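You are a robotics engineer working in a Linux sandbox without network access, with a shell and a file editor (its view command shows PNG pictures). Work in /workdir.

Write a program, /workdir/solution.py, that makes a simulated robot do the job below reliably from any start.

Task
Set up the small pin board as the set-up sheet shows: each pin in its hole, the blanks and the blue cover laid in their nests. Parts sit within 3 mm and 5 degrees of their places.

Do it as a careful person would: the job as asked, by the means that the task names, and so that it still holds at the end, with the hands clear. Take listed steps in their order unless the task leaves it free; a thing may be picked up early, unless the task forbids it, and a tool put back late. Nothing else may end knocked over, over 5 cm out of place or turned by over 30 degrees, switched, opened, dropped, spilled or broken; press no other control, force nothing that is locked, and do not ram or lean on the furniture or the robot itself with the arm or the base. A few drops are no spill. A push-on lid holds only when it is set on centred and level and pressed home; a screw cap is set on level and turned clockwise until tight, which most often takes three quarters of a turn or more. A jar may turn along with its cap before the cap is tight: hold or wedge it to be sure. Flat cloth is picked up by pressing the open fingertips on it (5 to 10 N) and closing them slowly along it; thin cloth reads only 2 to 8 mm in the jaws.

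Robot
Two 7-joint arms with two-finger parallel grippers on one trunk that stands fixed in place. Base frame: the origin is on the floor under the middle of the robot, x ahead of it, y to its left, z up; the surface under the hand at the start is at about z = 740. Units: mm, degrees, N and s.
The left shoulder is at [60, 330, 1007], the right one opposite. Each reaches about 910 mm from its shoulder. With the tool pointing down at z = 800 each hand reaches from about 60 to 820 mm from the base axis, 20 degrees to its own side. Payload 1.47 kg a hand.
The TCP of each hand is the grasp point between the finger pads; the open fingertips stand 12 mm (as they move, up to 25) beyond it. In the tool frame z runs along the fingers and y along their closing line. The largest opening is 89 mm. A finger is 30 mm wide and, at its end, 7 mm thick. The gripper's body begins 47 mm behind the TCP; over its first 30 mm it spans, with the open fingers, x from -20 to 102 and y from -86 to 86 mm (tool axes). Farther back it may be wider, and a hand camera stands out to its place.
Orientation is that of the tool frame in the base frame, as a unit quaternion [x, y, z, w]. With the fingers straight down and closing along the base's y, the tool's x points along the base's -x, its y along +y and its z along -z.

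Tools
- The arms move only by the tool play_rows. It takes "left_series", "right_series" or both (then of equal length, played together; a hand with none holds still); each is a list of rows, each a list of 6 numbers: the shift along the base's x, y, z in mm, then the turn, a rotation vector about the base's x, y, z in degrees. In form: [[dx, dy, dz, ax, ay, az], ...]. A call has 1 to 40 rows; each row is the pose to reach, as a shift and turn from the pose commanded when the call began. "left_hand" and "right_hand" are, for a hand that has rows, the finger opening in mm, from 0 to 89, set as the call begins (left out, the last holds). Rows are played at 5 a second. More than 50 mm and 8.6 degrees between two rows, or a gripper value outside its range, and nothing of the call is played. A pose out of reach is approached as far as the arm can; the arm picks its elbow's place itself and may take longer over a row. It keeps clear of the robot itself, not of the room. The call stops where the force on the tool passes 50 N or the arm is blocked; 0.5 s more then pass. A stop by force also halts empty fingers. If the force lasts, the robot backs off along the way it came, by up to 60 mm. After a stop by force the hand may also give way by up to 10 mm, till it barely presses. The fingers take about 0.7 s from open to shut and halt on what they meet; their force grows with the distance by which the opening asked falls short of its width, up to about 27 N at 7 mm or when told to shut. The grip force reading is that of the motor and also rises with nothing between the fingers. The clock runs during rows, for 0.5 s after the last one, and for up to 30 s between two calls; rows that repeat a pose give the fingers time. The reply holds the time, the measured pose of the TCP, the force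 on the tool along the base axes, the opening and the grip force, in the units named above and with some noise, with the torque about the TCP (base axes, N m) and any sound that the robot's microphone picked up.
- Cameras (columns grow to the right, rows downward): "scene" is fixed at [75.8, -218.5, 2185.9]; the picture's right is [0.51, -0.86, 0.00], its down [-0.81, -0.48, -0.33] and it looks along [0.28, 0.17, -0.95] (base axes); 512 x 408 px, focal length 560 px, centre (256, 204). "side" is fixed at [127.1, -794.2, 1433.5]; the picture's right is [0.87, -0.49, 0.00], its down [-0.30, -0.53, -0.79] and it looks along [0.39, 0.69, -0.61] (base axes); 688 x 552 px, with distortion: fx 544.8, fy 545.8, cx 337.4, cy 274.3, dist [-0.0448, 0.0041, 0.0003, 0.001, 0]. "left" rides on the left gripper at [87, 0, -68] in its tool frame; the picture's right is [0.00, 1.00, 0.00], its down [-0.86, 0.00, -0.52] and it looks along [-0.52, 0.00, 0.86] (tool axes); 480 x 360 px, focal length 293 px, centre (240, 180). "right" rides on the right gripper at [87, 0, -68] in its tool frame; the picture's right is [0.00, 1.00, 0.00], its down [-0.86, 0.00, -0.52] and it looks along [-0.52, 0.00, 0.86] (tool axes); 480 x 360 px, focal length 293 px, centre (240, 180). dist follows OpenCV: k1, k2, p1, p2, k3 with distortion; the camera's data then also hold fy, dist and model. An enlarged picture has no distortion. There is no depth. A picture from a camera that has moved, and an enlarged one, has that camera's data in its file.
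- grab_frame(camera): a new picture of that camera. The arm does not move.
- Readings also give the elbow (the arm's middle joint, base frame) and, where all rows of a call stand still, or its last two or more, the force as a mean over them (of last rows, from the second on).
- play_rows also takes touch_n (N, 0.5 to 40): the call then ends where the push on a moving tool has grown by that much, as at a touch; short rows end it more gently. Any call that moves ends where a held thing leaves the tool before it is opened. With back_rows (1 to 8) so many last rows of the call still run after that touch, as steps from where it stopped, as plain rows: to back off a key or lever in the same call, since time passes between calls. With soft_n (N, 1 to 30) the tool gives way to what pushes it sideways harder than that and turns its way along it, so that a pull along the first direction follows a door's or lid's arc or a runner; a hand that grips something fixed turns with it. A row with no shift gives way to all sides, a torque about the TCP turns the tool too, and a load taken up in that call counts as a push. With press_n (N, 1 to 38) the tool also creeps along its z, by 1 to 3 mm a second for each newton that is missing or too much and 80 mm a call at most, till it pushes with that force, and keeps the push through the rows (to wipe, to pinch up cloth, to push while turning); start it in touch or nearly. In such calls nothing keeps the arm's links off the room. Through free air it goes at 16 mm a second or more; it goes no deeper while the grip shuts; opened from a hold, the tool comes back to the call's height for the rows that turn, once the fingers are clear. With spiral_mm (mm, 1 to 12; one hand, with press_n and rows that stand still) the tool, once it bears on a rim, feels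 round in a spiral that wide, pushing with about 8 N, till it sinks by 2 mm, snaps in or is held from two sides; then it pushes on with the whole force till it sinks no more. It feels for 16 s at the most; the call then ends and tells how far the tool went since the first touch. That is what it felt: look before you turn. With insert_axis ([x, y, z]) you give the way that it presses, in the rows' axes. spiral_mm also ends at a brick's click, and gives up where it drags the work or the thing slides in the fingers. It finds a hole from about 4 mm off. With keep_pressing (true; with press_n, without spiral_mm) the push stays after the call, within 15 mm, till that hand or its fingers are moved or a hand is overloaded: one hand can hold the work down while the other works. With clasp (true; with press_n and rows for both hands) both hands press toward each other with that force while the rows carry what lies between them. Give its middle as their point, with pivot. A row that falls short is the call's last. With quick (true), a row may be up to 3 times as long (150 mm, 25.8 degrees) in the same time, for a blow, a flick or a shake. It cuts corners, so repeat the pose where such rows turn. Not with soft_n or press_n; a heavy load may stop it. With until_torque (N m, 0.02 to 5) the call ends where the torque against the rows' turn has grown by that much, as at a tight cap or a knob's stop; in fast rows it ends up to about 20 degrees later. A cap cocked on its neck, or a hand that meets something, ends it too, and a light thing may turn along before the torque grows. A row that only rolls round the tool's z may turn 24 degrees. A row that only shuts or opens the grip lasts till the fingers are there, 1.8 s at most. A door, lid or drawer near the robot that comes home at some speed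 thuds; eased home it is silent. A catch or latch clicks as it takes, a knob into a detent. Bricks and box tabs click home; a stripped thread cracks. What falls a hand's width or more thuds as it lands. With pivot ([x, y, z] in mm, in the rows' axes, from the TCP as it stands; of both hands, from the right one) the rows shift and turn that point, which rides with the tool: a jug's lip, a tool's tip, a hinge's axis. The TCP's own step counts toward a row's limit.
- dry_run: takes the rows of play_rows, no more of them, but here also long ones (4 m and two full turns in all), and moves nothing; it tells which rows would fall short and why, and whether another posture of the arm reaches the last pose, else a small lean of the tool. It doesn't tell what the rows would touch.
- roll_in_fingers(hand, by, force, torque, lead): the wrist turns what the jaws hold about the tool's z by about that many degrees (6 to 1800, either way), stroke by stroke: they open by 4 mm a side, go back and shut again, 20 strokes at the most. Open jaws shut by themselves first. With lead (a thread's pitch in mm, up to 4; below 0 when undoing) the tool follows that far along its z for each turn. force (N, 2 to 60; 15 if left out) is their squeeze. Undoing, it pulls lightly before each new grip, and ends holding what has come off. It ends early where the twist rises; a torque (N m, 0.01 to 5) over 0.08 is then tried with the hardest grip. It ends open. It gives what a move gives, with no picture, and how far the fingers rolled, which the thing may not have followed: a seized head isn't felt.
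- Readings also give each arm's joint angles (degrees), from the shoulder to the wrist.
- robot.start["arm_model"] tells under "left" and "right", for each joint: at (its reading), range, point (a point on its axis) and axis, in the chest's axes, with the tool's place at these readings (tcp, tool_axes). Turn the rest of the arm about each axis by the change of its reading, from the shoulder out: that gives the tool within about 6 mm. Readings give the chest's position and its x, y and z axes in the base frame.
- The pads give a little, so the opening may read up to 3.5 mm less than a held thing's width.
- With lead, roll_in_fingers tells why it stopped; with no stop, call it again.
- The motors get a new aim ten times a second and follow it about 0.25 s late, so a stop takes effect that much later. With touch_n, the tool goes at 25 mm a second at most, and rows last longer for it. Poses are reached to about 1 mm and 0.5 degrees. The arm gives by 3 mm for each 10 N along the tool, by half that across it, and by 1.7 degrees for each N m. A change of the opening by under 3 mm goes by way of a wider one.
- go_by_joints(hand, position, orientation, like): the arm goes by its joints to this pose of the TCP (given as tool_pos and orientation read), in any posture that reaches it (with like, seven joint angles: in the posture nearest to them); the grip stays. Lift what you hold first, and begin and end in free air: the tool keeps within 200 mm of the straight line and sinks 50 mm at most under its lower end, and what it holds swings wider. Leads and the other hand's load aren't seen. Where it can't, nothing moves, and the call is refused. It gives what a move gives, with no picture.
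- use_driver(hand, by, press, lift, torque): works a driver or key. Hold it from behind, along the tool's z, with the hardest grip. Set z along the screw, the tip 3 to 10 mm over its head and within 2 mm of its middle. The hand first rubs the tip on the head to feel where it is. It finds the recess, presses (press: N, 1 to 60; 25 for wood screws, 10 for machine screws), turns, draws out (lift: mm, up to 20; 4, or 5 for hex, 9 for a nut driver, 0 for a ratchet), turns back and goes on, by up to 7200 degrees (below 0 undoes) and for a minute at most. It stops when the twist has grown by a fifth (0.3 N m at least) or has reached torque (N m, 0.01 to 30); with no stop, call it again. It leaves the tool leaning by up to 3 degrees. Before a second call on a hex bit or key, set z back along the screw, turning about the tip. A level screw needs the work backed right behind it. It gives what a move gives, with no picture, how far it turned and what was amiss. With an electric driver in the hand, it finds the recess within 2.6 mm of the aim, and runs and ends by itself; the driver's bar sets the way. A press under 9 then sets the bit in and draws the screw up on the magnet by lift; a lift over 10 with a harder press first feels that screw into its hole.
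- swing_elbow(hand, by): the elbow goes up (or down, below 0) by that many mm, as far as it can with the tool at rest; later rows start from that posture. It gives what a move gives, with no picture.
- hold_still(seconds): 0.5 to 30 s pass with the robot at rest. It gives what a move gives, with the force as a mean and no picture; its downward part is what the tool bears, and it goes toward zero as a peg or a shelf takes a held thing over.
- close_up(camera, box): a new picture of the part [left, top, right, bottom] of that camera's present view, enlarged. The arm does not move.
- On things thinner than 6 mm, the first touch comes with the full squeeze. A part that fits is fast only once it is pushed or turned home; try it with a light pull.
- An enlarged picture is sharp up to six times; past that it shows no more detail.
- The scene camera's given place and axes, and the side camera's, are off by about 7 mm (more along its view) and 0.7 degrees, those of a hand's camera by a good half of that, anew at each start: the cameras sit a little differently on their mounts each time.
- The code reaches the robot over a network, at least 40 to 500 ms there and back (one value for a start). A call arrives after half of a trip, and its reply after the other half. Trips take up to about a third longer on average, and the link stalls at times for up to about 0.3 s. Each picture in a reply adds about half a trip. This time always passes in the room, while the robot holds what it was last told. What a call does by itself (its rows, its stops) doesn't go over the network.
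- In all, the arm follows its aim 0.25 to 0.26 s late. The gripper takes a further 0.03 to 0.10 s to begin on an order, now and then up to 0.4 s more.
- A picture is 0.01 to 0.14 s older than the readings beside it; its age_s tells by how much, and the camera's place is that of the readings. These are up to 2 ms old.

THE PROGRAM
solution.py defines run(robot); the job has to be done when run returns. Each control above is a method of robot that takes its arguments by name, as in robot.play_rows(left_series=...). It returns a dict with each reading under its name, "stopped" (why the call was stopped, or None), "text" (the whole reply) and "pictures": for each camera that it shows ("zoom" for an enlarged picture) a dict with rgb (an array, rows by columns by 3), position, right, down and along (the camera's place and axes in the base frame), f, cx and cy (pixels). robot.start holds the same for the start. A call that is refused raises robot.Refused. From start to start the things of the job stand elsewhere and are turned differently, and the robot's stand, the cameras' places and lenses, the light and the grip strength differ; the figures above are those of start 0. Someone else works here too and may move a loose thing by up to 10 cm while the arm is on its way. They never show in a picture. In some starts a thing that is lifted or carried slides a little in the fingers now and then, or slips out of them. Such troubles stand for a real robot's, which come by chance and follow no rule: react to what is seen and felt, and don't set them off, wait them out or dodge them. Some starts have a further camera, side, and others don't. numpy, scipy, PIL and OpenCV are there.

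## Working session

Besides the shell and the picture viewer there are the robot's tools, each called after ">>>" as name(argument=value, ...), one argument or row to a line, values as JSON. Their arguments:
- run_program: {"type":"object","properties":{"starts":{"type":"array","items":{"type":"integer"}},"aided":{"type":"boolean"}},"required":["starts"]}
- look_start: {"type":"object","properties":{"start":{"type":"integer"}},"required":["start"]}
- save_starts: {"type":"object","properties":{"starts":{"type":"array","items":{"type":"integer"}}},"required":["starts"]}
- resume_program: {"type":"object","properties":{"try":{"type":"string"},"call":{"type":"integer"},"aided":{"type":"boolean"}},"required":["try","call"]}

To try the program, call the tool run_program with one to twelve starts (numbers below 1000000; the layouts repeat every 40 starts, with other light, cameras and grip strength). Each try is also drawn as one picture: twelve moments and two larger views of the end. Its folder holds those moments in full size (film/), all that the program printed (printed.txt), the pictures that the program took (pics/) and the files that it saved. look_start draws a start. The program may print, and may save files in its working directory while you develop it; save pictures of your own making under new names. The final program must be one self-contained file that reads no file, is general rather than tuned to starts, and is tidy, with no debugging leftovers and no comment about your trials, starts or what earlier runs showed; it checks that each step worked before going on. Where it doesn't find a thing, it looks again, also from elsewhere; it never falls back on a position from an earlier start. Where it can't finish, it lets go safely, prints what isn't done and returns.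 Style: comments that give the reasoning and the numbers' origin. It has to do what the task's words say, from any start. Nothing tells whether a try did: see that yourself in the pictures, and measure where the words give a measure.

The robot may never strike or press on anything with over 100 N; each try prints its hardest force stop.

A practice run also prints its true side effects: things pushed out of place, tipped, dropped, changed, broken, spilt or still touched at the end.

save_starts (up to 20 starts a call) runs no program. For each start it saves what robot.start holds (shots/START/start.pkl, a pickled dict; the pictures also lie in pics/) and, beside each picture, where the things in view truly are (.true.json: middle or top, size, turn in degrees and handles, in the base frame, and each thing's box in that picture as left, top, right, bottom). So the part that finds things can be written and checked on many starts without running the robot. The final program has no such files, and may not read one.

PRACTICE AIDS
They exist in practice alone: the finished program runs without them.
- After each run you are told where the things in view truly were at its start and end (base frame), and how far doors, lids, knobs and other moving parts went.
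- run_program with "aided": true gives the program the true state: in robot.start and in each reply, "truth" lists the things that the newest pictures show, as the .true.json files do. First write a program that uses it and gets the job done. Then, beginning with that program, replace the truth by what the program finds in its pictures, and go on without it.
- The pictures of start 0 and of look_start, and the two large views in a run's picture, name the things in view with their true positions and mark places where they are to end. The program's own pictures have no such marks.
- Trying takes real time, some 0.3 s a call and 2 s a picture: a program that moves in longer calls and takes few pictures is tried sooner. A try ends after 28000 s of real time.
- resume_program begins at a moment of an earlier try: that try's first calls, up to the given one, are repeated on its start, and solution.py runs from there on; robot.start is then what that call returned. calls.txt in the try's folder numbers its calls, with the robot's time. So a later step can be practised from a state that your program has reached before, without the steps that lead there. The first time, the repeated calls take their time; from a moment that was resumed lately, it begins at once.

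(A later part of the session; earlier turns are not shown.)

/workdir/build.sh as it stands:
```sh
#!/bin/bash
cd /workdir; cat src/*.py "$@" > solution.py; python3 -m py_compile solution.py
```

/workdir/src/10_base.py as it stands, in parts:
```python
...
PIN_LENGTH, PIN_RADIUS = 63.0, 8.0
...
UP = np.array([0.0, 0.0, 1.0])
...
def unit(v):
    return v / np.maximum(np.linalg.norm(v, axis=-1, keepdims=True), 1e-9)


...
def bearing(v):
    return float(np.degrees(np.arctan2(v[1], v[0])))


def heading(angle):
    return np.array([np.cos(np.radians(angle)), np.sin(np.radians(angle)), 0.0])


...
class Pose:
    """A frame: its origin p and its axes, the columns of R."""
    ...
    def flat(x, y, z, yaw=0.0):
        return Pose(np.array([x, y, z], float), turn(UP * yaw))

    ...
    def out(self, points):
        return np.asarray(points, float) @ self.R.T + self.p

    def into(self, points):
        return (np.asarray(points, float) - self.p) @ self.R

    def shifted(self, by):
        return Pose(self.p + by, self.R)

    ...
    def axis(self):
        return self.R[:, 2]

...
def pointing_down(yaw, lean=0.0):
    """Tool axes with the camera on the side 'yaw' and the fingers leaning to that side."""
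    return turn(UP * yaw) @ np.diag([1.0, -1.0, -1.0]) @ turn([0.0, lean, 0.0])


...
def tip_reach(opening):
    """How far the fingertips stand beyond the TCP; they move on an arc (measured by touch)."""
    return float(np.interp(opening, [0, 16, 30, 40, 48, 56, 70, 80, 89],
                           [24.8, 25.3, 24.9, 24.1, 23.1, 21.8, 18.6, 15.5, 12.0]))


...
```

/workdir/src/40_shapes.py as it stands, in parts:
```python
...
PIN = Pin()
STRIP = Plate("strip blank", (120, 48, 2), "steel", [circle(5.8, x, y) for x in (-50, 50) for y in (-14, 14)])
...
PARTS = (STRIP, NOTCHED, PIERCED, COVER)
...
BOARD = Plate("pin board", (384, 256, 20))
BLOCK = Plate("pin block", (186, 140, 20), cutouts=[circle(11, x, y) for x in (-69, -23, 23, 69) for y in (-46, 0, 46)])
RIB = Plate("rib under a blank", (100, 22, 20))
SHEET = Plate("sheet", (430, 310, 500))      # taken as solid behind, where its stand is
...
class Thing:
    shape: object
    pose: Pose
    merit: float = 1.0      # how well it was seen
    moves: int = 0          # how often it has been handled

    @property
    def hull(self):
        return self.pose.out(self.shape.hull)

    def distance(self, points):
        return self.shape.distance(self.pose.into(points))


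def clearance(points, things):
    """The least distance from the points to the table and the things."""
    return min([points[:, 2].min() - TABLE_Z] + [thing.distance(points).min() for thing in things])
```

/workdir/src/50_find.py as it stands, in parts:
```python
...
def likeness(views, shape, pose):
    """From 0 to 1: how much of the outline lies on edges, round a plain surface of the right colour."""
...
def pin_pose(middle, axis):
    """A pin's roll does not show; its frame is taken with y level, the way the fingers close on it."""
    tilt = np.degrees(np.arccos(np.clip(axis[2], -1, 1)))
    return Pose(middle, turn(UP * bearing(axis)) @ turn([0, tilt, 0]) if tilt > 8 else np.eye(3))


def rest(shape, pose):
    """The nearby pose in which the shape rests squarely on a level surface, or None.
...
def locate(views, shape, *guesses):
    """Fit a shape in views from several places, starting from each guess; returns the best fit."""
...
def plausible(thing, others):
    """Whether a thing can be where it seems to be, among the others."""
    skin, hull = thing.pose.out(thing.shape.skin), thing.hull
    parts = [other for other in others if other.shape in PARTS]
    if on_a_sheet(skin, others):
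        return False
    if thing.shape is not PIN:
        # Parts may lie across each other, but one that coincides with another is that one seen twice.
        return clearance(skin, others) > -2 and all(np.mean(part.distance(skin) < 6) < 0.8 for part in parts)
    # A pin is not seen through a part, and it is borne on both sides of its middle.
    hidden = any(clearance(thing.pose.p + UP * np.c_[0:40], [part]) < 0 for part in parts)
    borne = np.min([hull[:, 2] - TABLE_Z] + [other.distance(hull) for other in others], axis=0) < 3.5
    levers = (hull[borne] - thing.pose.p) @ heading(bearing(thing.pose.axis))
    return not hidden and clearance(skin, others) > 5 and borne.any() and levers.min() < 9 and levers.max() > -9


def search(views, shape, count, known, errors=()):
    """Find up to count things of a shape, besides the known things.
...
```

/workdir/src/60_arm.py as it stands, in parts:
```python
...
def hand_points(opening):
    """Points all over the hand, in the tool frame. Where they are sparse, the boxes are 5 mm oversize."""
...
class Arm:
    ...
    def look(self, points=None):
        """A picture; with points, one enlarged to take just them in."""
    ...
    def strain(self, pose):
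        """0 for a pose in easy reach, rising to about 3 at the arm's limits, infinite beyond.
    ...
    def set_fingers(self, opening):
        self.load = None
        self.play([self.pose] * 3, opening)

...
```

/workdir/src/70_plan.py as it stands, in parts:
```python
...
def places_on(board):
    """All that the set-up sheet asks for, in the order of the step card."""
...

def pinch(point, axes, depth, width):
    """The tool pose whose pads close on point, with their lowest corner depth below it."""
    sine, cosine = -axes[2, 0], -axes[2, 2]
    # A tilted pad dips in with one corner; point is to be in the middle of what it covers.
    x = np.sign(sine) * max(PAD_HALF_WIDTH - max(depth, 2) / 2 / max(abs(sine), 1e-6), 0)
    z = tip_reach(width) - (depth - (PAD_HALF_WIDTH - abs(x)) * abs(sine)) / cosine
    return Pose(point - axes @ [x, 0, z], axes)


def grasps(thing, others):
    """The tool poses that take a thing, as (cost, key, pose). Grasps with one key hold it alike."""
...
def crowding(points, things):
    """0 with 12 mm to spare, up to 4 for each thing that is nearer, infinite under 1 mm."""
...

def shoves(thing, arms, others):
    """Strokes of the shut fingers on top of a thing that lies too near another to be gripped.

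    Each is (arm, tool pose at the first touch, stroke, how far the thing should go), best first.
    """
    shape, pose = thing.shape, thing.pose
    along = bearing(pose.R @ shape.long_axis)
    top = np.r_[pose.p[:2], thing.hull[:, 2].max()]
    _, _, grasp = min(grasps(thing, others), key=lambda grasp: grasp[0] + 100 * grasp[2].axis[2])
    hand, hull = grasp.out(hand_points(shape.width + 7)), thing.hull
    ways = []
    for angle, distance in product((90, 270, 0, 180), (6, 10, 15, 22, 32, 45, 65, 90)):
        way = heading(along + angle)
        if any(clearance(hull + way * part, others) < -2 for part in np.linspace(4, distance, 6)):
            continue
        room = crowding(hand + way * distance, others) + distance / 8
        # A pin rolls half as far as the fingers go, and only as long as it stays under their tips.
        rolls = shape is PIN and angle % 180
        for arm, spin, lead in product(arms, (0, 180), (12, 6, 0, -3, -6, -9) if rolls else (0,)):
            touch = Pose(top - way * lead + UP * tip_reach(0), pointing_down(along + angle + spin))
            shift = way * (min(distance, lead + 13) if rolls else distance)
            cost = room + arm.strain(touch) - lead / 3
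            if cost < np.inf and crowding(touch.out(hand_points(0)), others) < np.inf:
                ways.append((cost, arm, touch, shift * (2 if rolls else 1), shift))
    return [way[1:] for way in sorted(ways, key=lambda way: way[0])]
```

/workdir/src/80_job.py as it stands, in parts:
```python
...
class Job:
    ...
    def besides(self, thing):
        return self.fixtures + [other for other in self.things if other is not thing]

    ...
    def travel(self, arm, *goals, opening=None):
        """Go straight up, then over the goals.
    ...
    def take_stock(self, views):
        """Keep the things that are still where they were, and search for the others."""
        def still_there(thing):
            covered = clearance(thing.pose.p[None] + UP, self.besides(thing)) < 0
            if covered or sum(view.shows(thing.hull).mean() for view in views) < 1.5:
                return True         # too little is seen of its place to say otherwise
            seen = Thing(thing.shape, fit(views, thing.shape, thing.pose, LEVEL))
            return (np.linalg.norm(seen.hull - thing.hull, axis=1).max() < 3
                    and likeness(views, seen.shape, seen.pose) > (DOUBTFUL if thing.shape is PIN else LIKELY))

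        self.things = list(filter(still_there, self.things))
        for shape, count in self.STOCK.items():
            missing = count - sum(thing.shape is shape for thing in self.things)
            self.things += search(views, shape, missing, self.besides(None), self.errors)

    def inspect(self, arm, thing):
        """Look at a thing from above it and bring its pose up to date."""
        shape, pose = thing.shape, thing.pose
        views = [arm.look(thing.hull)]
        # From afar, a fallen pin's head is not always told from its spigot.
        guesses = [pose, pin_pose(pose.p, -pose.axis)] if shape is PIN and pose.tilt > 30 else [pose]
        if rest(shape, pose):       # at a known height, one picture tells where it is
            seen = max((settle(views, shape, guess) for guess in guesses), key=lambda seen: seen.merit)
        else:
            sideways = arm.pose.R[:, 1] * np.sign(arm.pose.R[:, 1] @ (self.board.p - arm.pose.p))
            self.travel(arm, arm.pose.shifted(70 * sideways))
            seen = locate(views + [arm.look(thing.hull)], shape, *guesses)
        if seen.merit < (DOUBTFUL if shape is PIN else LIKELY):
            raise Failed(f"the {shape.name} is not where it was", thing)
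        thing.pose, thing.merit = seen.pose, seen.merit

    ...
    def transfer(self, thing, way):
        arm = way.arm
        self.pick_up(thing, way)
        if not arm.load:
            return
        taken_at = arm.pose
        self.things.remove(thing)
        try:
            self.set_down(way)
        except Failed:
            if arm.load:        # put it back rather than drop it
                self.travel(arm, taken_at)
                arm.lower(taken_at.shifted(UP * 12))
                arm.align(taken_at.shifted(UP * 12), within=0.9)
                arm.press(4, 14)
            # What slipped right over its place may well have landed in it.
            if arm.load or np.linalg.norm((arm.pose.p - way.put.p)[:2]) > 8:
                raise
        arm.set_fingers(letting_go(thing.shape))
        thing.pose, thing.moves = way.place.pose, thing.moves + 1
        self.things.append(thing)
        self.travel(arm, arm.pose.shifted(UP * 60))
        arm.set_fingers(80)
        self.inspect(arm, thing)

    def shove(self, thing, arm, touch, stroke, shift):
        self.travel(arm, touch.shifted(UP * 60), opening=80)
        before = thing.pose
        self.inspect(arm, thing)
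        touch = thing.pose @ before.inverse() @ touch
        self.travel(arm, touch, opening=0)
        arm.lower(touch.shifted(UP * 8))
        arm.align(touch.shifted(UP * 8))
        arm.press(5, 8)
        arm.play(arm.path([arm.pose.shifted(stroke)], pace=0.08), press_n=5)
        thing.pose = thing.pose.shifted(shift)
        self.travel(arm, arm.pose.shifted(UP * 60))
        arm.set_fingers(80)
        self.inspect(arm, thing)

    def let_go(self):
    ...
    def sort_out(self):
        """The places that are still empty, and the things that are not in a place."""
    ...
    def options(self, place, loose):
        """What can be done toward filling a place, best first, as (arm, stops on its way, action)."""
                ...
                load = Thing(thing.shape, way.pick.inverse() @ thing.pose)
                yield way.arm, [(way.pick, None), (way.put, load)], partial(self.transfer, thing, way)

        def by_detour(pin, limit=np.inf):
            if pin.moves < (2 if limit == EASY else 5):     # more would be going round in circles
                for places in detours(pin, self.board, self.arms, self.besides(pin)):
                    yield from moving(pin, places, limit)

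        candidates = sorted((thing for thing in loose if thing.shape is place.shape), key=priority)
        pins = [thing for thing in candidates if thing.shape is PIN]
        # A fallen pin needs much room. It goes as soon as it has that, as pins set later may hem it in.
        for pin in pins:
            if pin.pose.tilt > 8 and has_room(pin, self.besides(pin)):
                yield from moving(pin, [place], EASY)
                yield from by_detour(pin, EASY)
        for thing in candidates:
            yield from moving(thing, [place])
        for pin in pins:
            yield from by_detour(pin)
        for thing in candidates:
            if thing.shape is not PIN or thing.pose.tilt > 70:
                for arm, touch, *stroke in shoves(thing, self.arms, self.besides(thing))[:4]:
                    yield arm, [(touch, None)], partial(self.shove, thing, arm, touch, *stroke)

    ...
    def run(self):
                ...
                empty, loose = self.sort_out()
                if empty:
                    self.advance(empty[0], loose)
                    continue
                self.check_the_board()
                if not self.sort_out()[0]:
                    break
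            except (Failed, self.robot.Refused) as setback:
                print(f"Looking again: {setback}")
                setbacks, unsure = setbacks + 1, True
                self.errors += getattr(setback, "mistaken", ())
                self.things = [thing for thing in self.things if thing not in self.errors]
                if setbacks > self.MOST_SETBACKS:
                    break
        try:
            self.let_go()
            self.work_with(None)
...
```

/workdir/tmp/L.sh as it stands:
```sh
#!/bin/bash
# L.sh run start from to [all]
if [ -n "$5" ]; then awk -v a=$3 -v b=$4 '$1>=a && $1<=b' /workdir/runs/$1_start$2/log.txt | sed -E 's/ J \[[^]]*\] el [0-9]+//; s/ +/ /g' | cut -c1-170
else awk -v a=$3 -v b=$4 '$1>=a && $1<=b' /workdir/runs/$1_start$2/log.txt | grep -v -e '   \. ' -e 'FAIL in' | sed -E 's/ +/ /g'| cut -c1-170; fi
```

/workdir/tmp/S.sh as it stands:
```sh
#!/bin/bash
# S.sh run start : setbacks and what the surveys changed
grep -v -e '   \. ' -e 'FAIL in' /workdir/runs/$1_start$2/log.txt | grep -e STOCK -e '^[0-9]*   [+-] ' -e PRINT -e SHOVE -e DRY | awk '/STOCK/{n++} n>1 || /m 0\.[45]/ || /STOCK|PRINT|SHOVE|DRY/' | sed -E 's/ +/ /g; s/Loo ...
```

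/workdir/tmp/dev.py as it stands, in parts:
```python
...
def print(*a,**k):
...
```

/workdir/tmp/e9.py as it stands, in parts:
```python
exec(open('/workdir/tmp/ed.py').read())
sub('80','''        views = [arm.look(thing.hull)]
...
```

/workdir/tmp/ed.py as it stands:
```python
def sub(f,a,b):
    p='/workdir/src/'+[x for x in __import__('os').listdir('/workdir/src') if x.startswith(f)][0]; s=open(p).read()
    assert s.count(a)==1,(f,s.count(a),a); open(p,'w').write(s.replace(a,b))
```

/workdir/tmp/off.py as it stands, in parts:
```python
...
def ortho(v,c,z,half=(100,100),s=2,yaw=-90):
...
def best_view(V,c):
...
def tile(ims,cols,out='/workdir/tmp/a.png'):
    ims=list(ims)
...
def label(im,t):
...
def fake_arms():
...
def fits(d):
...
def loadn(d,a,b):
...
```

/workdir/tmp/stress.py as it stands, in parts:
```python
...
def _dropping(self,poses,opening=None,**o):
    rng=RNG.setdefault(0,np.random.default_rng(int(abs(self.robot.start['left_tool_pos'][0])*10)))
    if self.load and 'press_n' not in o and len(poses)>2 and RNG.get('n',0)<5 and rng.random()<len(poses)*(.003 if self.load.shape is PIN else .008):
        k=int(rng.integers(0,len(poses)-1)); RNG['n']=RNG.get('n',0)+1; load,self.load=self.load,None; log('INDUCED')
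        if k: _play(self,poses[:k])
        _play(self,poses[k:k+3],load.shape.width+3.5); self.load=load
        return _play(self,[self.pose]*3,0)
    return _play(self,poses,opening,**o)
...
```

View /workdir/tmp/a.png

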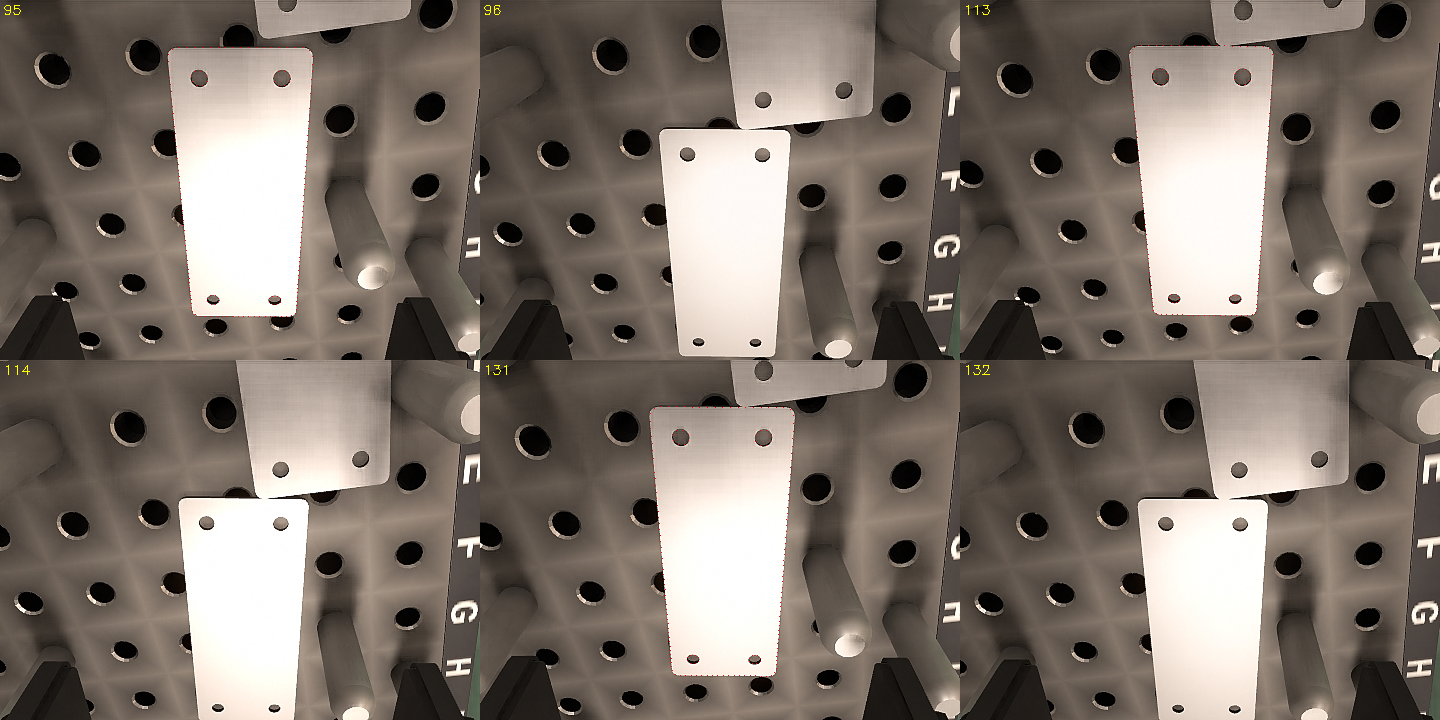

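```bash
cd /workdir && for s in 34 64 66; do echo == $s; tmp/S.sh 024 $s 130 | tail -32; done
```

```text
== 34
911 + strip blank [491.1 -91.9 762. ] tilt 0 yaw 90 m 0.92 err [0.1 0.1 1. ] tilt 0/0
944 PRINT the strip blank slipped out of the fingers
993 STOCK v 115 130 17 9
993 + strip blank [493.2 78.4 762. ] tilt 0 yaw 89 m 0.93 err [ 0.2 -0.6 1. ] tilt 0/0
1002 SHOVE strip blank [493.2 78.4 762. ] tilt 0 yaw 89 m 0.93 right [ 0.2 15. 0. ] [ 0.2 15. 0. ]
1071 PRINT the strip blank slipped out of the fingers
1119 STOCK v 138 153 17 9
1119 + strip blank [ 490.2 -306.7 756.9] tilt 11 yaw 68 m 0.66 err [0.2 0.3 1.9] tilt 11/159
1129 SHOVE strip blank [ 490.2 -306.7 756.9] tilt 11 yaw 68 m 0.66 right [16.8 41.7 0. ] [16.8 41.7 0. ]
1155 PRINT the strip blank is not where it was
1203 STOCK v 158 173 17 9
1203 + strip blank [ 494.1 -294.6 752.5] tilt 9 yaw 64 m 0.65 err [ 0.1 -0.6 1.5] tilt 9/168
1203 + notched blank [540.8 82.3 769.8] tilt 9 yaw 89 m 0.52 err [ 91.8 403.3 8.8] tilt 9/40
1203 - notched blank [ 436.9 -317. 762. ] tilt 0 yaw -112 m 0.91
1236 SHOVE strip blank [ 494.1 -294.6 752.5] tilt 9 yaw 64 m 0.65 right [13.8 28.9 0. ] [13.8 28.9 0. ]
1260 PRINT the strip blank is not where it was
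1308 STOCK v 178 193 17 9
1308 + strip blank [ 498.1 -286.2 747.9] tilt 9 yaw 64 m 0.67 err [ 0.1 -0.2 -2.1] tilt 9/169
1321 SHOVE strip blank [ 498.1 -286.2 747.9] tilt 9 yaw 64 m 0.67 right [ 9.7 19.8 0. ] [ 9.7 19.8 0. ]
1342 PRINT the strip blank is not where it was
1389 STOCK v 198 213 17 9
1389 + strip blank [ 498.6 -285.8 750.5] tilt 10 yaw 65 m 0.62 err [0.6 0.2 0.5] tilt 10/169
1419 SHOVE strip blank [ 498.6 -285.8 750.5] tilt 10 yaw 65 m 0.62 right [ 9.4 19.9 0. ] [ 9.4 19.9 0. ]
1442 PRINT the strip blank is not where it was
1490 STOCK v 218 233 17 9
1490 + strip blank [ 498.2 -284.8 745.9] tilt 10 yaw 64 m 0.62 err [ 0.2 0.2 -4.1] tilt 10/169
1490 PRINT no way found to place the second strip blank
1565 STOCK v 234 249 17 9
1565 + strip blank [ 498.1 -285.2 746.8] tilt 9 yaw 63 m 0.59 err [ 0.1 -0.2 -3.2] tilt 9/169
1595 SHOVE strip blank [ 498.1 -285.2 746.8] tilt 9 yaw 63 m 0.59 right [ 9.9 19.7 0. ] [ 9.9 19.7 0. ]
1623 PRINT the strip blank is not where it was
1631 PRINT Not done: second strip blank, notched blank, second notched blank, pierced blank, blue cover
== 64
990 SHOVE pin [557.2 57.3 748. ] tilt 90 yaw 4 m 0.61 right [ 0.6 -8. 0. ] [ 0.3 -4. 0. ]
1036 SHOVE pin [557.7 54.6 748. ] tilt 90 yaw 5 m 0.80 right [ 1.2 -14. 0. ] [ 0.6 -7. 0. ]
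1083 SHOVE pin [558.6 54.6 748. ] tilt 90 yaw 5 m 0.82 right [ 1.2 -14. 0. ] [ 0.6 -7. 0. ]
1126 SHOVE pin [559.7 44.1 748. ] tilt 90 yaw 4 m 0.83 right [ 1.6 -19.9 0. ] [ 0.8 -10. 0. ]
1201 PRINT the pin slipped out of the fingers
1253 STOCK v 137 152 17 9
1253 + pin [531.5 24.7 748. ] tilt 90 yaw 2 m 0.72 err [ 0.5 -0.3 0. ] tilt 90/90
1425 PRINT the strip blank slipped out of the fingers
1478 STOCK v 164 179 17 9
1478 + strip blank [ 541.4 -217.4 762. ] tilt 0 yaw 91 m 0.91 err [ 0.4 -0.4 1. ] tilt 0/0
1490 SHOVE strip blank [ 541.4 -217.4 762. ] tilt 0 yaw 91 m 0.91 right [-0.2 15. 0. ] [-0.2 15. 0. ]
1529 PRINT the strip blank slipped out of the fingers
1583 STOCK v 183 198 17 9
1583 + strip blank [ 543.9 -202.2 762. ] tilt 0 yaw 92 m 0.89 err [-0.1 0.8 1. ] tilt 0/0
1612 PRINT the strip blank slipped out of the fingers
1664 STOCK v 200 215 17 9
1664 + strip blank [ 555. -176.6 762. ] tilt 0 yaw 71 m 0.77 err [ 0. -0.6 -1. ] tilt 0/2
1664 + strip blank [ 588.4 -108.5 762. ] tilt 0 yaw 93 m 0.66 err [ 0.4 -0.5 1. ] tilt 0/0
1664 - strip blank [ 588.7 -108.8 762. ] tilt 0 yaw -90 m 0.91
1677 SHOVE strip blank [ 588.4 -108.5 762. ] tilt 0 yaw 93 m 0.66 right [-15. -0.8 0. ] [-15. -0.8 0. ]
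1697 PRINT no way found to place the strip blank
1752 STOCK v 218 233 17 9
1752 + strip blank [ 543.2 -178.3 762. ] tilt 0 yaw 76 m 0.68 err [ 0.2 -0.3 -1. ] tilt 0/2
1752 + strip blank [ 575.6 -109.1 762. ] tilt 0 yaw 93 m 0.59 err [ 0.6 -0.1 1. ] tilt 0/0
1786 SHOVE strip blank [ 575.6 -109.1 762. ] tilt 0 yaw 93 m 0.59 right [6. 0.4 0. ] [6. 0.4 0. ]
1807 SHOVE strip blank [ 580.9 -108.5 762. ] tilt 0 yaw 93 m 0.60 right [-32. -1.8 0. ] [-32. -1.8 0. ]
1826 PRINT no way found to place the strip blank
1881 STOCK v 238 253 17 9
1881 + strip blank [ 522.1 -180.3 762. ] tilt 0 yaw 86 m 0.68 err [ 0.1 -0.3 -1. ] tilt 0/3
1881 + strip blank [ 550.8 -109. 762. ] tilt 0 yaw 94 m 0.57 err [ 0.8 -0. 1. ] tilt 0/0
1972 PRINT the strip blank is not where it was
1984 PRINT Not done: second strip blank, notched blank, second notched blank, pierced blank, blue cover
== 66
104 STOCK v 2 23 17 4
184 PRINT the pin slipped out of the fingers
238 STOCK v 28 43 17 9
238 + pierced blank [492.2 92.8 759. ] tilt 31 yaw 90 m 0.59 err [ 0.2 -0.2 1. ] tilt 31/149
238 + pin [545.6 -49.7 777.5] tilt 0 yaw 0 m 0.41 err [56.6 -9.7 -0.5] tilt 0/0
238 - pierced blank [525.6 95.4 762. ] tilt 0 yaw 92 m 0.87
276 PRINT the pin is not where it was
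328 STOCK v 45 60 16 9
627 SHOVE pin [402.9 23.6 748. ] tilt 90 yaw 94 m 0.64 right [14. 0.9 0. ] [7. 0.5 0. ]
679 SHOVE pin [409.7 24.8 748. ] tilt 90 yaw 94 m 0.85 right [25.9 1.7 0. ] [13. 0.9 0. ]
735 DRY left hand would fall short: row 20, 21, 22, 23, 24, 25, 26 (row 20: the arm would meet the robot's body; short by 6.0 mm a
778 PRINT no way found to place the pin in J2
831 STOCK v 92 107 17 9
831 + pin [ 547.9 -362.9 777.5] tilt 0 yaw 0 m 0.44 err [ 26.9 -34.9 -0.5] tilt 0/0
857 PRINT the pin is not where it was
908 STOCK v 109 124 16 9
908 PRINT no way found to place the pin in J2
972 STOCK v 125 140 16 9
972 PRINT no way found to place the pin in J2
1041 STOCK v 141 156 17 9
1041 + pin [ 548.4 -203.4 791.5] tilt 0 yaw 0 m 0.44 err [59.4 28.6 13.5] tilt 0/0
1067 PRINT the pin is not where it was
1118 STOCK v 158 173 16 9
1118 PRINT no way found to place the pin in J2
1183 STOCK v 174 189 16 9
1183 PRINT no way found to place the pin in J2
1253 STOCK v 190 205 17 9
1253 + pin [ 546.8 -361.9 777.5] tilt 0 yaw 0 m 0.43 err [ 25.8 -33.9 -0.5] tilt 0/0
1275 PRINT the pin is not where it was
1326 STOCK v 207 222 16 9
1326 PRINT no way found to place the pin in J2
1348 PRINT Not done: pin in J2, strip blank, second strip blank, notched blank, second notched blank, pierced blank, blue cover
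```

```bash
cd /workdir && cat > tmp/u1.py <<'E'
exec(open('/workdir/tmp/off.py').read())
ims=[]
for s,a,b,c in ((34,138,153,(490,-306,757)),(34,218,233,(490,-296,757)),(64,200,215,(560,-150,762)),(64,238,253,(540,-150,762)),(66,28,43,(490,95,758)),(66,109,124,(490,95,758))):
    V=loadn(f'runs/024_start{s}',a,b); v=best_view(V,c); ims.append(label(ortho(v,c,c[2],(115,115),2),s))
tile(ims,3)
E
python3 tmp/u1.py
```

```text
(no output)
```

View /workdir/tmp/a.png

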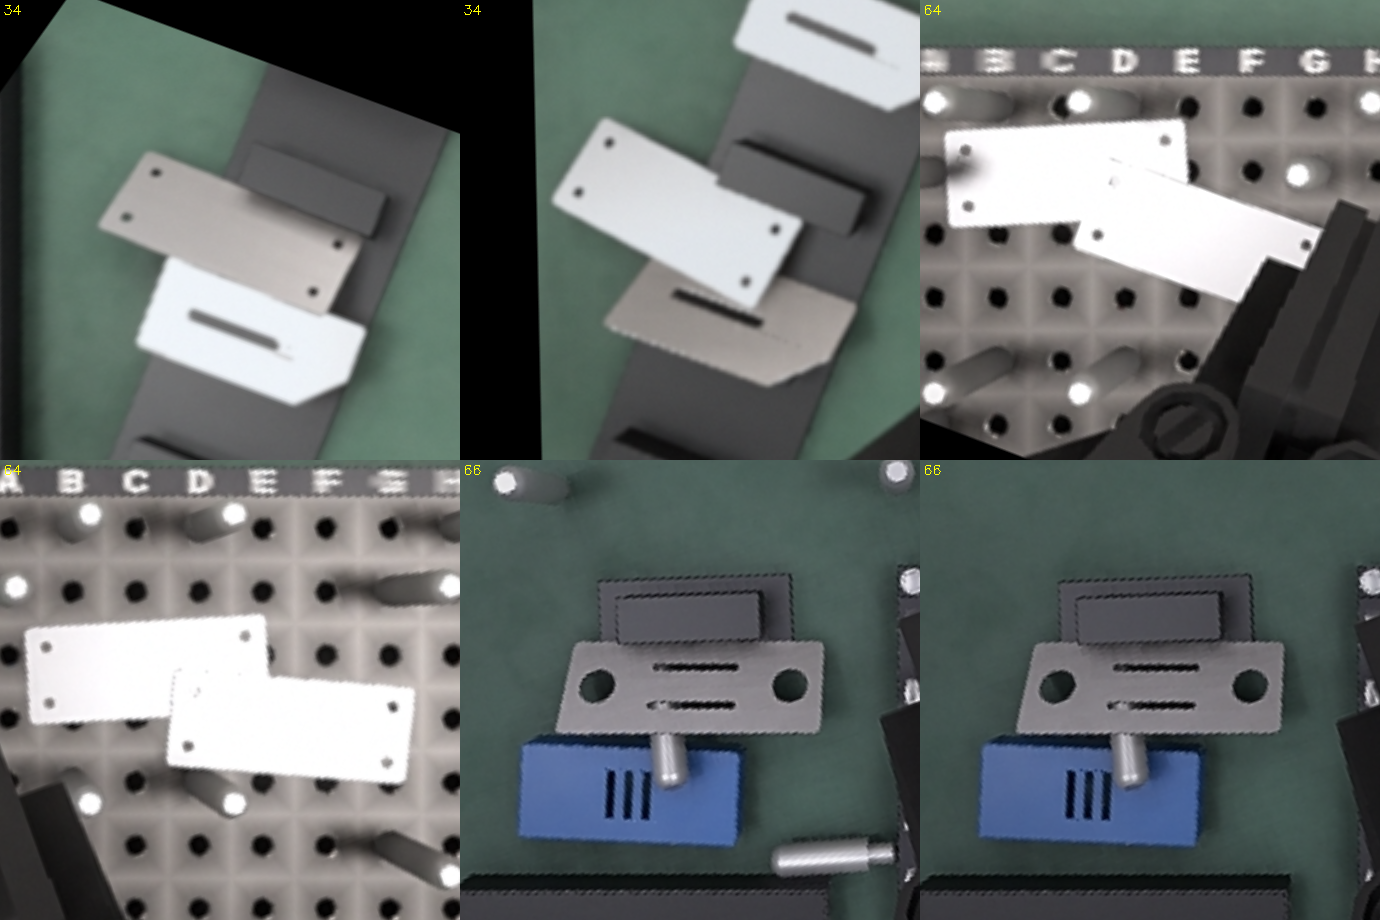

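```bash
cd /workdir && ls runs | sed 's/_start.*//' | uniq -c | tr '\n' ' '; echo; for r in 010 012 013 014 022; do for d in runs/${r}_start*; do s=${d##*start}; grep -v -e '   \. ' -e 'FAIL in' $d/log.txt | grep -A3 -E 'PRINT.*(blank|cover) slipped' | grep -E '  [+-] |PRINT' | sed -E "s/ +/ /g; s/Looking again: //; s/^/$r $s: /" | cut -c1-130; done; done
```

```text
      1 002       1 004       1 005       1 006       1 007       8 008       4 009       5 010       8 011      12 012      12 013      12 014       1 015       1 016       1 017       1 018       1 019       1 020       1 021      10 022       2 023       8 024 
012 6: 787 PRINT the blue cover slipped out of the fingers
012 6: 837 + blue cover [550.7 150.5 758. ] tilt 0 yaw 75 m 0.82 
013 16: 575 PRINT the strip blank slipped out of the fingers
013 16: 618 + strip blank [ 472. -381.9 758.9] tilt 9 yaw 84 m 0.68 err [-1. 0.1 4.9] tilt 9/20
014 29: 1025 PRINT the pierced blank slipped out of the fingers
014 29: 1080 + pierced blank [475.6 -79. 762. ] tilt 0 yaw 89 m 0.85 err [ 0.6 -0. 1. ] tilt 0/0
014 32: 1021 PRINT the strip blank slipped out of the fingers
014 32: 1066 + strip blank [ 267.4 -417.2 762. ] tilt 0 yaw 83 m 0.92 err [ 0.4 -0.2 1. ] tilt 0/0
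014 36: 1299 PRINT the pierced blank slipped out of the fingers
014 36: 1357 + pierced blank [697.8 162.1 762. ] tilt 0 yaw 89 m 0.88 err [-0.2 0.1 1. ] tilt 0/0
022 43: 830 PRINT the blue cover slipped out of the fingers
022 43: 878 + blue cover [450.4 481.8 758. ] tilt 0 yaw 90 m 0.85 
```

```bash
cd /workdir && for r in 010 012 013 014 022; do for d in runs/${r}_start*; do grep -h 'PRINT Looking' $d/log.txt | sed -E 's/^[0-9]+ PRINT Looking again: //' | cut -c1-50; done; done | sort | uniq -c | sort -rn; ls -d runs/01[0234]_* runs/022_* | wc -l
```

```text
     19 the left arm fell short
     17 no way found to place the pin in J2
     16 the pin slipped out of the fingers
     16 the pin is not where it was
      3 the fingers missed the pierced blank
      3 no way found to place the notched blank
      2 the strip blank slipped out of the fingers
      2 the pierced blank slipped out of the fingers
      2 the fingers missed the notched blank
      2 the board is not to be seen
      2 the blue cover slipped out of the fingers
      2 stopped in row 7 (left hand): the held thing left 
      2 stopped in row 11 (right hand): the held thing lef
      1 the strip blank is not where it was
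      1 the pin in J7 did not go home
      1 the pin does not sit right in the fingers
      1 the fingers missed the strip blank
      1 the fingers missed the pin
      1 stopped in row 29 (left hand): the held thing left
      1 stopped in row 2 (right hand): the force on the to
      1 stopped in row 1 (left hand): the held thing left 
51
```

```bash
cd /workdir && cp -r src tmp/src_ctx6 && cat > tmp/e10.py <<'E'
exec(open('/workdir/tmp/ed.py').read())
sub('40','''    moves: int = 0          # how often it has been handled
''','''    moves: int = 0          # how often it has been handled
    stuck: tuple = ()       # the directions in which it did not give way to a shove
''')
sub('50','''        # Parts may lie across each other, but one that coincides with another is that one seen twice.
        return clearance(skin, others) > -2 and all(np.mean(part.distance(skin) < 6) < 0.8 for part in parts)
''','''        # Parts may lie across each other, but one that coincides with another is that one seen twice.
        # Heights are seen less well, and count for less in this.
        shared = [np.mean(part.shape.distance(part.pose.into(skin) * [1, 1, 0.35]) < 6) for part in parts]
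        return clearance(skin, others) > -2 and max(shared, default=0) < 0.8
''')
sub('70','''def pinch(point''','''def lies_under(thing, other):
    """Whether a part has another lying across it. Of the two, the lower one shows less well."""
    return (thing.shape in PARTS and other.shape in PARTS and thing.merit < other.merit
            and other.distance(thing.hull - UP).min() < -0.9)


def pinch(point''')
s=open('/workdir/src/70_plan.py').read()
a=s.index('def shoves(')
s=s[:a]+'''def shoves(thing, arms, others):
    """Strokes of the shut fingers on top of a thing that lies too near another to be gripped.

    Each is (arm, tool pose at the first touch, stroke, how far the thing should go), best first.
    """
    shape, pose = thing.shape, thing.pose
    lengthwise = pose.R @ shape.long_axis
    top = pose.p + UP * (PIN_RADIUS if shape is PIN else 0)
    _, _, grasp = min(grasps(thing, others), key=lambda grasp: grasp[0] + 100 * grasp[2].axis[2])
    hand = grasp.out(hand_points(shape.width + 7))
    # Raised by half a blank's thickness, the hull is clear of the ground and runs into other blanks.
    hull, slack = thing.hull + UP, 2.0 if shape is PIN else 0.7

    def overlaps(shift):
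        return np.array([max(-other.distance(hull + shift).min(), 0) for other in others])

    ways = []
    for angle, distance in product(range(0, 360, 90 if shape is PIN else 45), (6, 10, 15, 22, 32, 45, 65, 90)):
        way = heading(bearing(lengthwise) + angle)
        on_the_way = np.array([overlaps(way * part) for part in np.linspace(0, distance, 7)])
        if max((on_the_way - on_the_way[0]).max(), on_the_way[-1].max()) > slack:
            continue
        room = crowding(hand + way * distance, others) + distance / 8 + 3 * sum(way @ other > 0.9 for other in thing.stuck)
        if shape is PIN and angle % 180:
            # A pin rolls half as far as the fingers go, and only as long as it stays under their tips.
            strokes = [(-lead / 3, top - way * lead, min(distance, lead + 13), 2) for lead in (12, 6, 0, -3, -6, -9)]
        else:       # drawn by its front end, a blank also keeps its course
            leads = (0,) if shape is PIN or angle % 180 else (0, 35)
            strokes = [(0, top + lead * (way @ lengthwise) * lengthwise, distance, 1) for lead in leads]
        for arm, spin, (bonus, point, length, gearing) in product(arms, (0, 180), strokes):
            touch = Pose(point + UP * tip_reach(0), pointing_down(bearing(way) + spin))
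            cost = room + bonus + arm.strain(touch)
            if cost < np.inf:
                cost += crowding(touch.out(hand_points(0)), others) / 4
                ways.append((cost, arm, touch, way * length * gearing, way * length))
    return [way[1:] for way in sorted(ways, key=lambda way: way[0]) if way[0] < np.inf]


'''
open('/workdir/src/70_plan.py','w').write(s)
sub('80','''            self.things += search(views, shape, missing, self.besides(None), self.errors)

    def inspect(self, arm, thing):
        """Look at a thing from above it and bring its pose up to date."""
        shape, pose = thing.shape, thing.pose
        views = [arm.look(thing.hull)]
        # From afar, a fallen pin's head is not always told from its spigot.
        guesses = [pose, pin_pose(pose.p, -pose.axis)] if shape is PIN and pose.tilt > 30 else [pose]
''','''            self.things += search(views, shape, missing, self.besides(None), self.errors)
        for thing in self.things:
            thing.merit = likeness(views, thing.shape, thing.pose)

    def inspect(self, arm, thing, shift=np.zeros(3)):
        """Look at a thing from above it and bring its pose up to date. It may have gone as far as shift."""
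        shape, pose, region = thing.shape, thing.pose, np.r_[thing.hull, thing.hull + shift]
        views = [arm.look(region)]
        guesses = [pose.shifted(part) for part in np.linspace(0, shift, int(np.linalg.norm(shift) / 5) + 1)]
        if shape is PIN and pose.tilt > 30:     # from afar, a fallen pin's head is not always told from its spigot
            guesses.append(pin_pose(pose.p, -pose.axis))
''')
sub('80','''            seen = locate(views + [arm.look(thing.hull)], shape, *guesses)''','''            seen = locate(views + [arm.look(region)], shape, *guesses)''')
sub('80','''        thing.pose = thing.pose.shifted(shift)
        self.travel(arm, arm.pose.shifted(UP * 60))
        arm.set_fingers(80)
        self.inspect(arm, thing)
''','''        self.travel(arm, arm.pose.shifted(UP * 60))
        arm.set_fingers(80)
        before = thing.pose
        self.inspect(arm, thing, 1.3 * shift)       # a pin may roll on
        if (thing.pose.p - before.p) @ shift < 0.3 * shift @ shift:
            thing.stuck += (unit(shift),)
''')
sub('80','''        candidates = sorted((thing for thing in loose if thing.shape is place.shape), key=priority)
''','''        wanted = sorted((thing for thing in loose if thing.shape is place.shape), key=priority)
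        on_top = [other for other in loose if any(lies_under(thing, other) for thing in wanted)]
        candidates = [thing for thing in wanted if not any(lies_under(thing, other) for other in on_top)]
''')
sub('80','''        for thing in candidates:
            if thing.shape is not PIN or thing.pose.tilt > 70:''','''        for thing in on_top + candidates:
            if thing.shape is not PIN or thing.pose.tilt > 70:''')
E
python3 tmp/e10.py && ./build.sh tmp/dev.py && cat > tmp/u2.py <<'E'
exec(open('/workdir/tmp/off.py').read())
def job_at(d,a,b,redo=True):
    F=fits(d); V=loadn(d,a,b)
    prev=[ts for n,k,ts in F if k=='scene' and n<a][-1]; now=[ts for n,k,ts in F if k=='scene' and n==b][0]
    j=Job.__new__(Job); j.arms=fake_arms()[::-1]; j.errors=[]
    j.fixtures=[t for t in now if t.shape in (BOARD,BLOCK,RIB,SHEET)]; j.things=[t for t in now if t not in j.fixtures]
    j.board=j.fixtures[0].pose; j.places=places_on(j.board)
    if redo: j.take_stock(V)
    return j,V
def show(j,n=3):
    e,l=j.sort_out(); t0=time.time()
    for arm,stops,act in islice(j.options(e[0],l),n):
        t=act.args[0]
        print('  ',e[0].name,'|',act.func.__name__,t.shape.name,t.pose.p,round(t.merit,2),arm.name,(act.args[2].p,act.args[4]) if act.func.__name__=='shove' else (act.args[1].place.name,act.args[1].cost))
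    print('   time',round(time.time()-t0,1))
if __name__=='__main__':
  for s,a,b in ((75,79,94),(64,200,215),(64,164,179),(34,138,153),(34,115,130),(75,169,184)):
    print(s,a); j,V=job_at(f'runs/024_start{s}',a,b); show(j,2)
E
python3 tmp/u2.py
```

```text
75 79
   second strip blank | shove strip blank [ 598.75 -128.74  762.  ] 0.93 right (array([ 593.72, -163.37,  786.8 ]), array([ -6.46, -44.53,   0.  ]))
   second strip blank | shove strip blank [ 598.75 -128.74  762.  ] 0.93 right (array([ 598.75, -128.74,  786.8 ]), array([-25.64, -19.14,   0.  ]))
   time 1.2
64 200
   strip blank | shove strip blank [ 555.04 -176.59  762.  ] 0.78 right (array([ 543.9 , -209.77,  786.8 ]), array([-28.63, -85.33,   0.  ]))
   strip blank | shove strip blank [ 555.04 -176.59  762.  ] 0.78 right (array([ 543.9 , -209.77,  786.8 ]), array([-28.63, -85.33,   0.  ]))
   time 1.1
64 164
   second strip blank | shove strip blank [ 541.39 -217.43  762.  ] 0.94 right (array([ 540.95, -182.43,  786.8 ]), array([-0.19, 15.  ,  0.  ]))
   second strip blank | shove strip blank [ 541.39 -217.43  762.  ] 0.94 right (array([ 541.39, -217.43,  786.8 ]), array([-0.19, 15.  ,  0.  ]))
   time 1.5
34 138
   time 0.6
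34 115
   strip blank | shove strip blank [493.17  78.36 762.  ] 0.96 right (array([493.55, 113.36, 786.8 ]), array([ 0.16, 15.  ,  0.  ]))
   strip blank | shove strip blank [493.17  78.36 762.  ] 0.96 left (array([493.55, 113.36, 786.8 ]), array([ 0.16, 15.  ,  0.  ]))
   time 1.9
75 169
   second strip blank | transfer strip blank [668.3  221.09 768.47] 0.6 left ('second strip blank', np.float64(3.986681378005817))
   second strip blank | transfer strip blank [668.3  221.09 768.47] 0.6 left ('second strip blank', np.float64(4.886586824826583))
   time 0.7
```

```bash
cd /workdir && cat > tmp/e11.py <<'E'
exec(open('/workdir/tmp/ed.py').read())
sub('70','''    hull, slack = thing.hull + UP, 2.0 if shape is PIN else 0.7
''','''    flat = shape is not PIN and rest(shape, pose)
    hull, slack = thing.hull + UP, 0.7 if flat else 2.0
''')
sub('70','''            cost = room + bonus + arm.strain(touch)
            if cost < np.inf:
''','''            cost = room + bonus + arm.strain(touch)
            # Pressed where it overhangs the board, a part would tip.
            tips = flat and any(clearance(at[None] - UP * (shape.height + 9), others) > -8 for at in (point, point + way * length))
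            if cost < np.inf and not tips:
''')
E
python3 tmp/e11.py && ./build.sh tmp/dev.py && cat > tmp/u3.py <<'E'
__name__='x'
exec(open('/workdir/tmp/u2.py').read())
for s,a,b in ((75,79,94),(34,138,153),(64,137,152)):
    print(s,a); j,V=job_at(f'runs/024_start{s}',a,b); show(j,2)
j,V=job_at('runs/024_start75',169,184,False)
g=[t for t in j.things if t.shape is STRIP and t.pose.p[1]>200]; j.things.remove(g[0]); j.errors=[Thing(STRIP,Pose.flat(600,-125,762,81))]*5; j.take_stock(V); print([(t.pose.p,t.merit) for t in j.things if t.shape is STRIP])
E
python3 tmp/u3.py; sed -n 1,40p tmp/t23.py; tmp/L.sh 024 64 960 1215 | cut -c1-150
```

```text
75 79
   second strip blank | shove strip blank [ 598.75 -128.74  762.  ] 0.93 right (array([ 593.72, -163.37,  786.8 ]), array([ -6.46, -44.53,   0.  ]))
   second strip blank | shove strip blank [ 598.75 -128.74  762.  ] 0.93 right (array([ 598.75, -128.74,  786.8 ]), array([-25.64, -19.14,   0.  ]))
   time 1.3
34 138
   second strip blank | shove strip blank [ 490.21 -306.65  756.88] 0.79 right (array([ 503.29, -274.19,  781.39]), array([16.82, 41.74,  0.  ]))
   second strip blank | shove strip blank [ 490.21 -306.65  756.88] 0.79 right (array([ 490.21, -306.65,  781.68]), array([16.82, 41.74,  0.  ]))
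   time 0.8
64 137
   pin in J2 | transfer pin [531.52  24.65 748.  ] 0.69 left ('pin in E1', np.float64(9.332129706872738))
   pin in J2 | transfer pin [531.52  24.65 748.  ] 0.69 left ('pin laid on the board', np.float64(4.8103227342451005))
   time 7.4
[(array([638.26,  -8.41, 762.  ]), np.float64(0.7677193938152855)), (array([ 600.2 , -125.27,  762.  ]), np.float64(0.9283851747648645))]
exec(open('/workdir/tmp/t5.py').read().split("if __name__")[0])
# flush blanks at random places on the set-up board / table: can they be brought home?
def trial(seed):
    rng=np.random.default_rng(seed); K=[f for f in fits('/workdir/runs/014_start29') if f[1]=='scene'][1][2]; j=fake_job(K)
    k=int(rng.integers(11,16))
    free=list(j.things)
    for p in j.places[:k]:
        t=next(t for t in free if t.shape is p.shape); t.pose=p.pose; free.remove(t)
    t=next(t for t in free if t.shape is j.places[k].shape)
    for _ in range(500):
        x,y=rng.uniform(-260,260),rng.uniform(-90,100); t.pose=j.board@Pose.flat(x,y,2 if abs(x)<180 else -18,rng.normal()*12)
        if clearance(t.hull+.1*UP,j.besides(t))>0: break
    j.places=j.places[:k+1]
    return f"{seed} {t.shape.name[:4]} {x:.0f},{y:.0f}: {simulate(j)}"
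from multiprocessing import Pool
print('\n'.join(Pool(2).map(trial,range(24),1)))
979 held v 126 m 0.87 slid [-0.9 -0. 1.2] [ 0.1 -0.2 0.1] err [ 0.8 0.4 -1.4] tilt 0/0
990 inspect v 127 pin [ 461.5 -231.9 777.5] tilt 0 yaw 6 m 0.78 moved [0.3 0.4 0. ] err [ 0.5 0.1 -0.5] tilt 0/0
990 SHOVE pin [557.2 57.3 748. ] tilt 90 yaw 4 m 0.61 right [ 0.6 -8. 0. ] [ 0.3 -4. 0. ]
1020 inspect v 128 pin [557.4 57.6 748. ] tilt 90 yaw 5 m 0.62 moved [0.3 0.4 0. ] err [ 0.4 -0.4 0. ] tilt 90/90
1036 inspect v 129 pin [557.7 54.6 748. ] tilt 90 yaw 5 m 0.80 moved [-0. 1. 0.] err [-0.3 0.6 0. ] tilt 90/90
1036 SHOVE pin [557.7 54.6 748. ] tilt 90 yaw 5 m 0.80 right [ 1.2 -14. 0. ] [ 0.6 -7. 0. ]
1066 inspect v 130 pin [557.7 54.7 748. ] tilt 90 yaw 5 m 0.80 moved [0. 0. 0.] err [-0.3 0.7 0. ] tilt 90/90
1083 inspect v 131 pin [558.6 54.6 748. ] tilt 90 yaw 5 m 0.82 moved [0.3 7. 0. ] err [-0.4 -0.4 0. ] tilt 90/90
1083 SHOVE pin [558.6 54.6 748. ] tilt 90 yaw 5 m 0.82 right [ 1.2 -14. 0. ] [ 0.6 -7. 0. ]
1109 inspect v 132 pin [558.8 54.9 748. ] tilt 90 yaw 5 m 0.79 moved [0.2 0.3 0. ] err [-0.2 -0.1 0. ] tilt 90/90
1126 inspect v 133 pin [559.7 44.1 748. ] tilt 90 yaw 4 m 0.83 moved [ 0.3 -3.9 0. ] err [0.7 0.1 0. ] tilt 90/90
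1126 SHOVE pin [559.7 44.1 748. ] tilt 90 yaw 4 m 0.83 right [ 1.6 -19.9 0. ] [ 0.8 -10. 0. ]
1156 inspect v 134 pin [559.7 44.4 748. ] tilt 90 yaw 5 m 0.80 moved [0. 0.3 0. ] err [0.7 0.4 0. ] tilt 90/90
1173 inspect v 135 pin [560.4 33.5 748. ] tilt 90 yaw 5 m 0.82 moved [-0.1 -0.9 0. ] err [0.4 0.5 0. ] tilt 90/90
1181 MOVE pin [560.4 33.5 748. ] tilt 90 yaw 5 m 0.82 -> pin in J2 left cost 8.2 op 22.0 tilts 30 60 camz -0.5
1186 inspect v 136 pin [560.8 32.7 748. ] tilt 90 yaw 5 m 0.87 moved [ 0.4 -0.8 0. ] err [ 0.8 -0.3 0. ] tilt 90/90
1198 INDUCED
1201 PRINT Looking again: the pin slipped out of the fingers
```

```bash
cd /workdir && timeout 500 python3 tmp/t23.py 2>&1 | tail -25 | cut -c1-110; sed -i 's/(.003 if self.load.shape is PIN else .008)/(.001 if self.load.shape is PIN else .012)/; s/RNG.get(.n.,0)<5/RNG.get("n",0)<4/' tmp/stress.py; ./build.sh tmp/dev.py tmp/stress.py
```

```text
0 pier 164,-89: pierr3(15,15)
1 notc -47,14: notcr2
2 pier 32,-61: pierr3(15,15)
3 pier -57,8: shove:pierced blank[ -3. -45.] pierr3(15,15)
4 notc 56,-18: shove:notched blank[ -2. -15.] secor8(15,15)
5 notc 160,8: secol8(15,15)
6 notc 91,-27: notcl13(15,15)
7 pier -29,6: pierl7(15,15)
8 notc -66,-70: shove:notched blank[-19.  10.] secol10(15,15)
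9 notc -8,-78: notcr7(15,15)
10 notc 7,-64: secol8(15,15)
11 stri -0,24: strir8(15,15)
12 notc -42,-28: secol8(15,15)
13 pier 9,-68: pierr3(15,15)
14 stri -72,44: stril12(15,15)
15 pier 164,-25: pierr4(15,15)
16 notc -36,-72: notcr2
17 notc -176,16: shove:notched blank[-14.   4.] secol11(15,15)
18 pier 56,14: shove:pierced blank[-23. -22.] pierr3(15,15)
19 notc 20,-31: notcr2
20 pier -20,-67: pierl3(15,15)
21 stri 27,-17: shove:strip blank[21. 24.] secor9(15,15)
22 notc -156,-73: STUCK:second notched blank
23 stri -44,-24: strir7(15,15)
```

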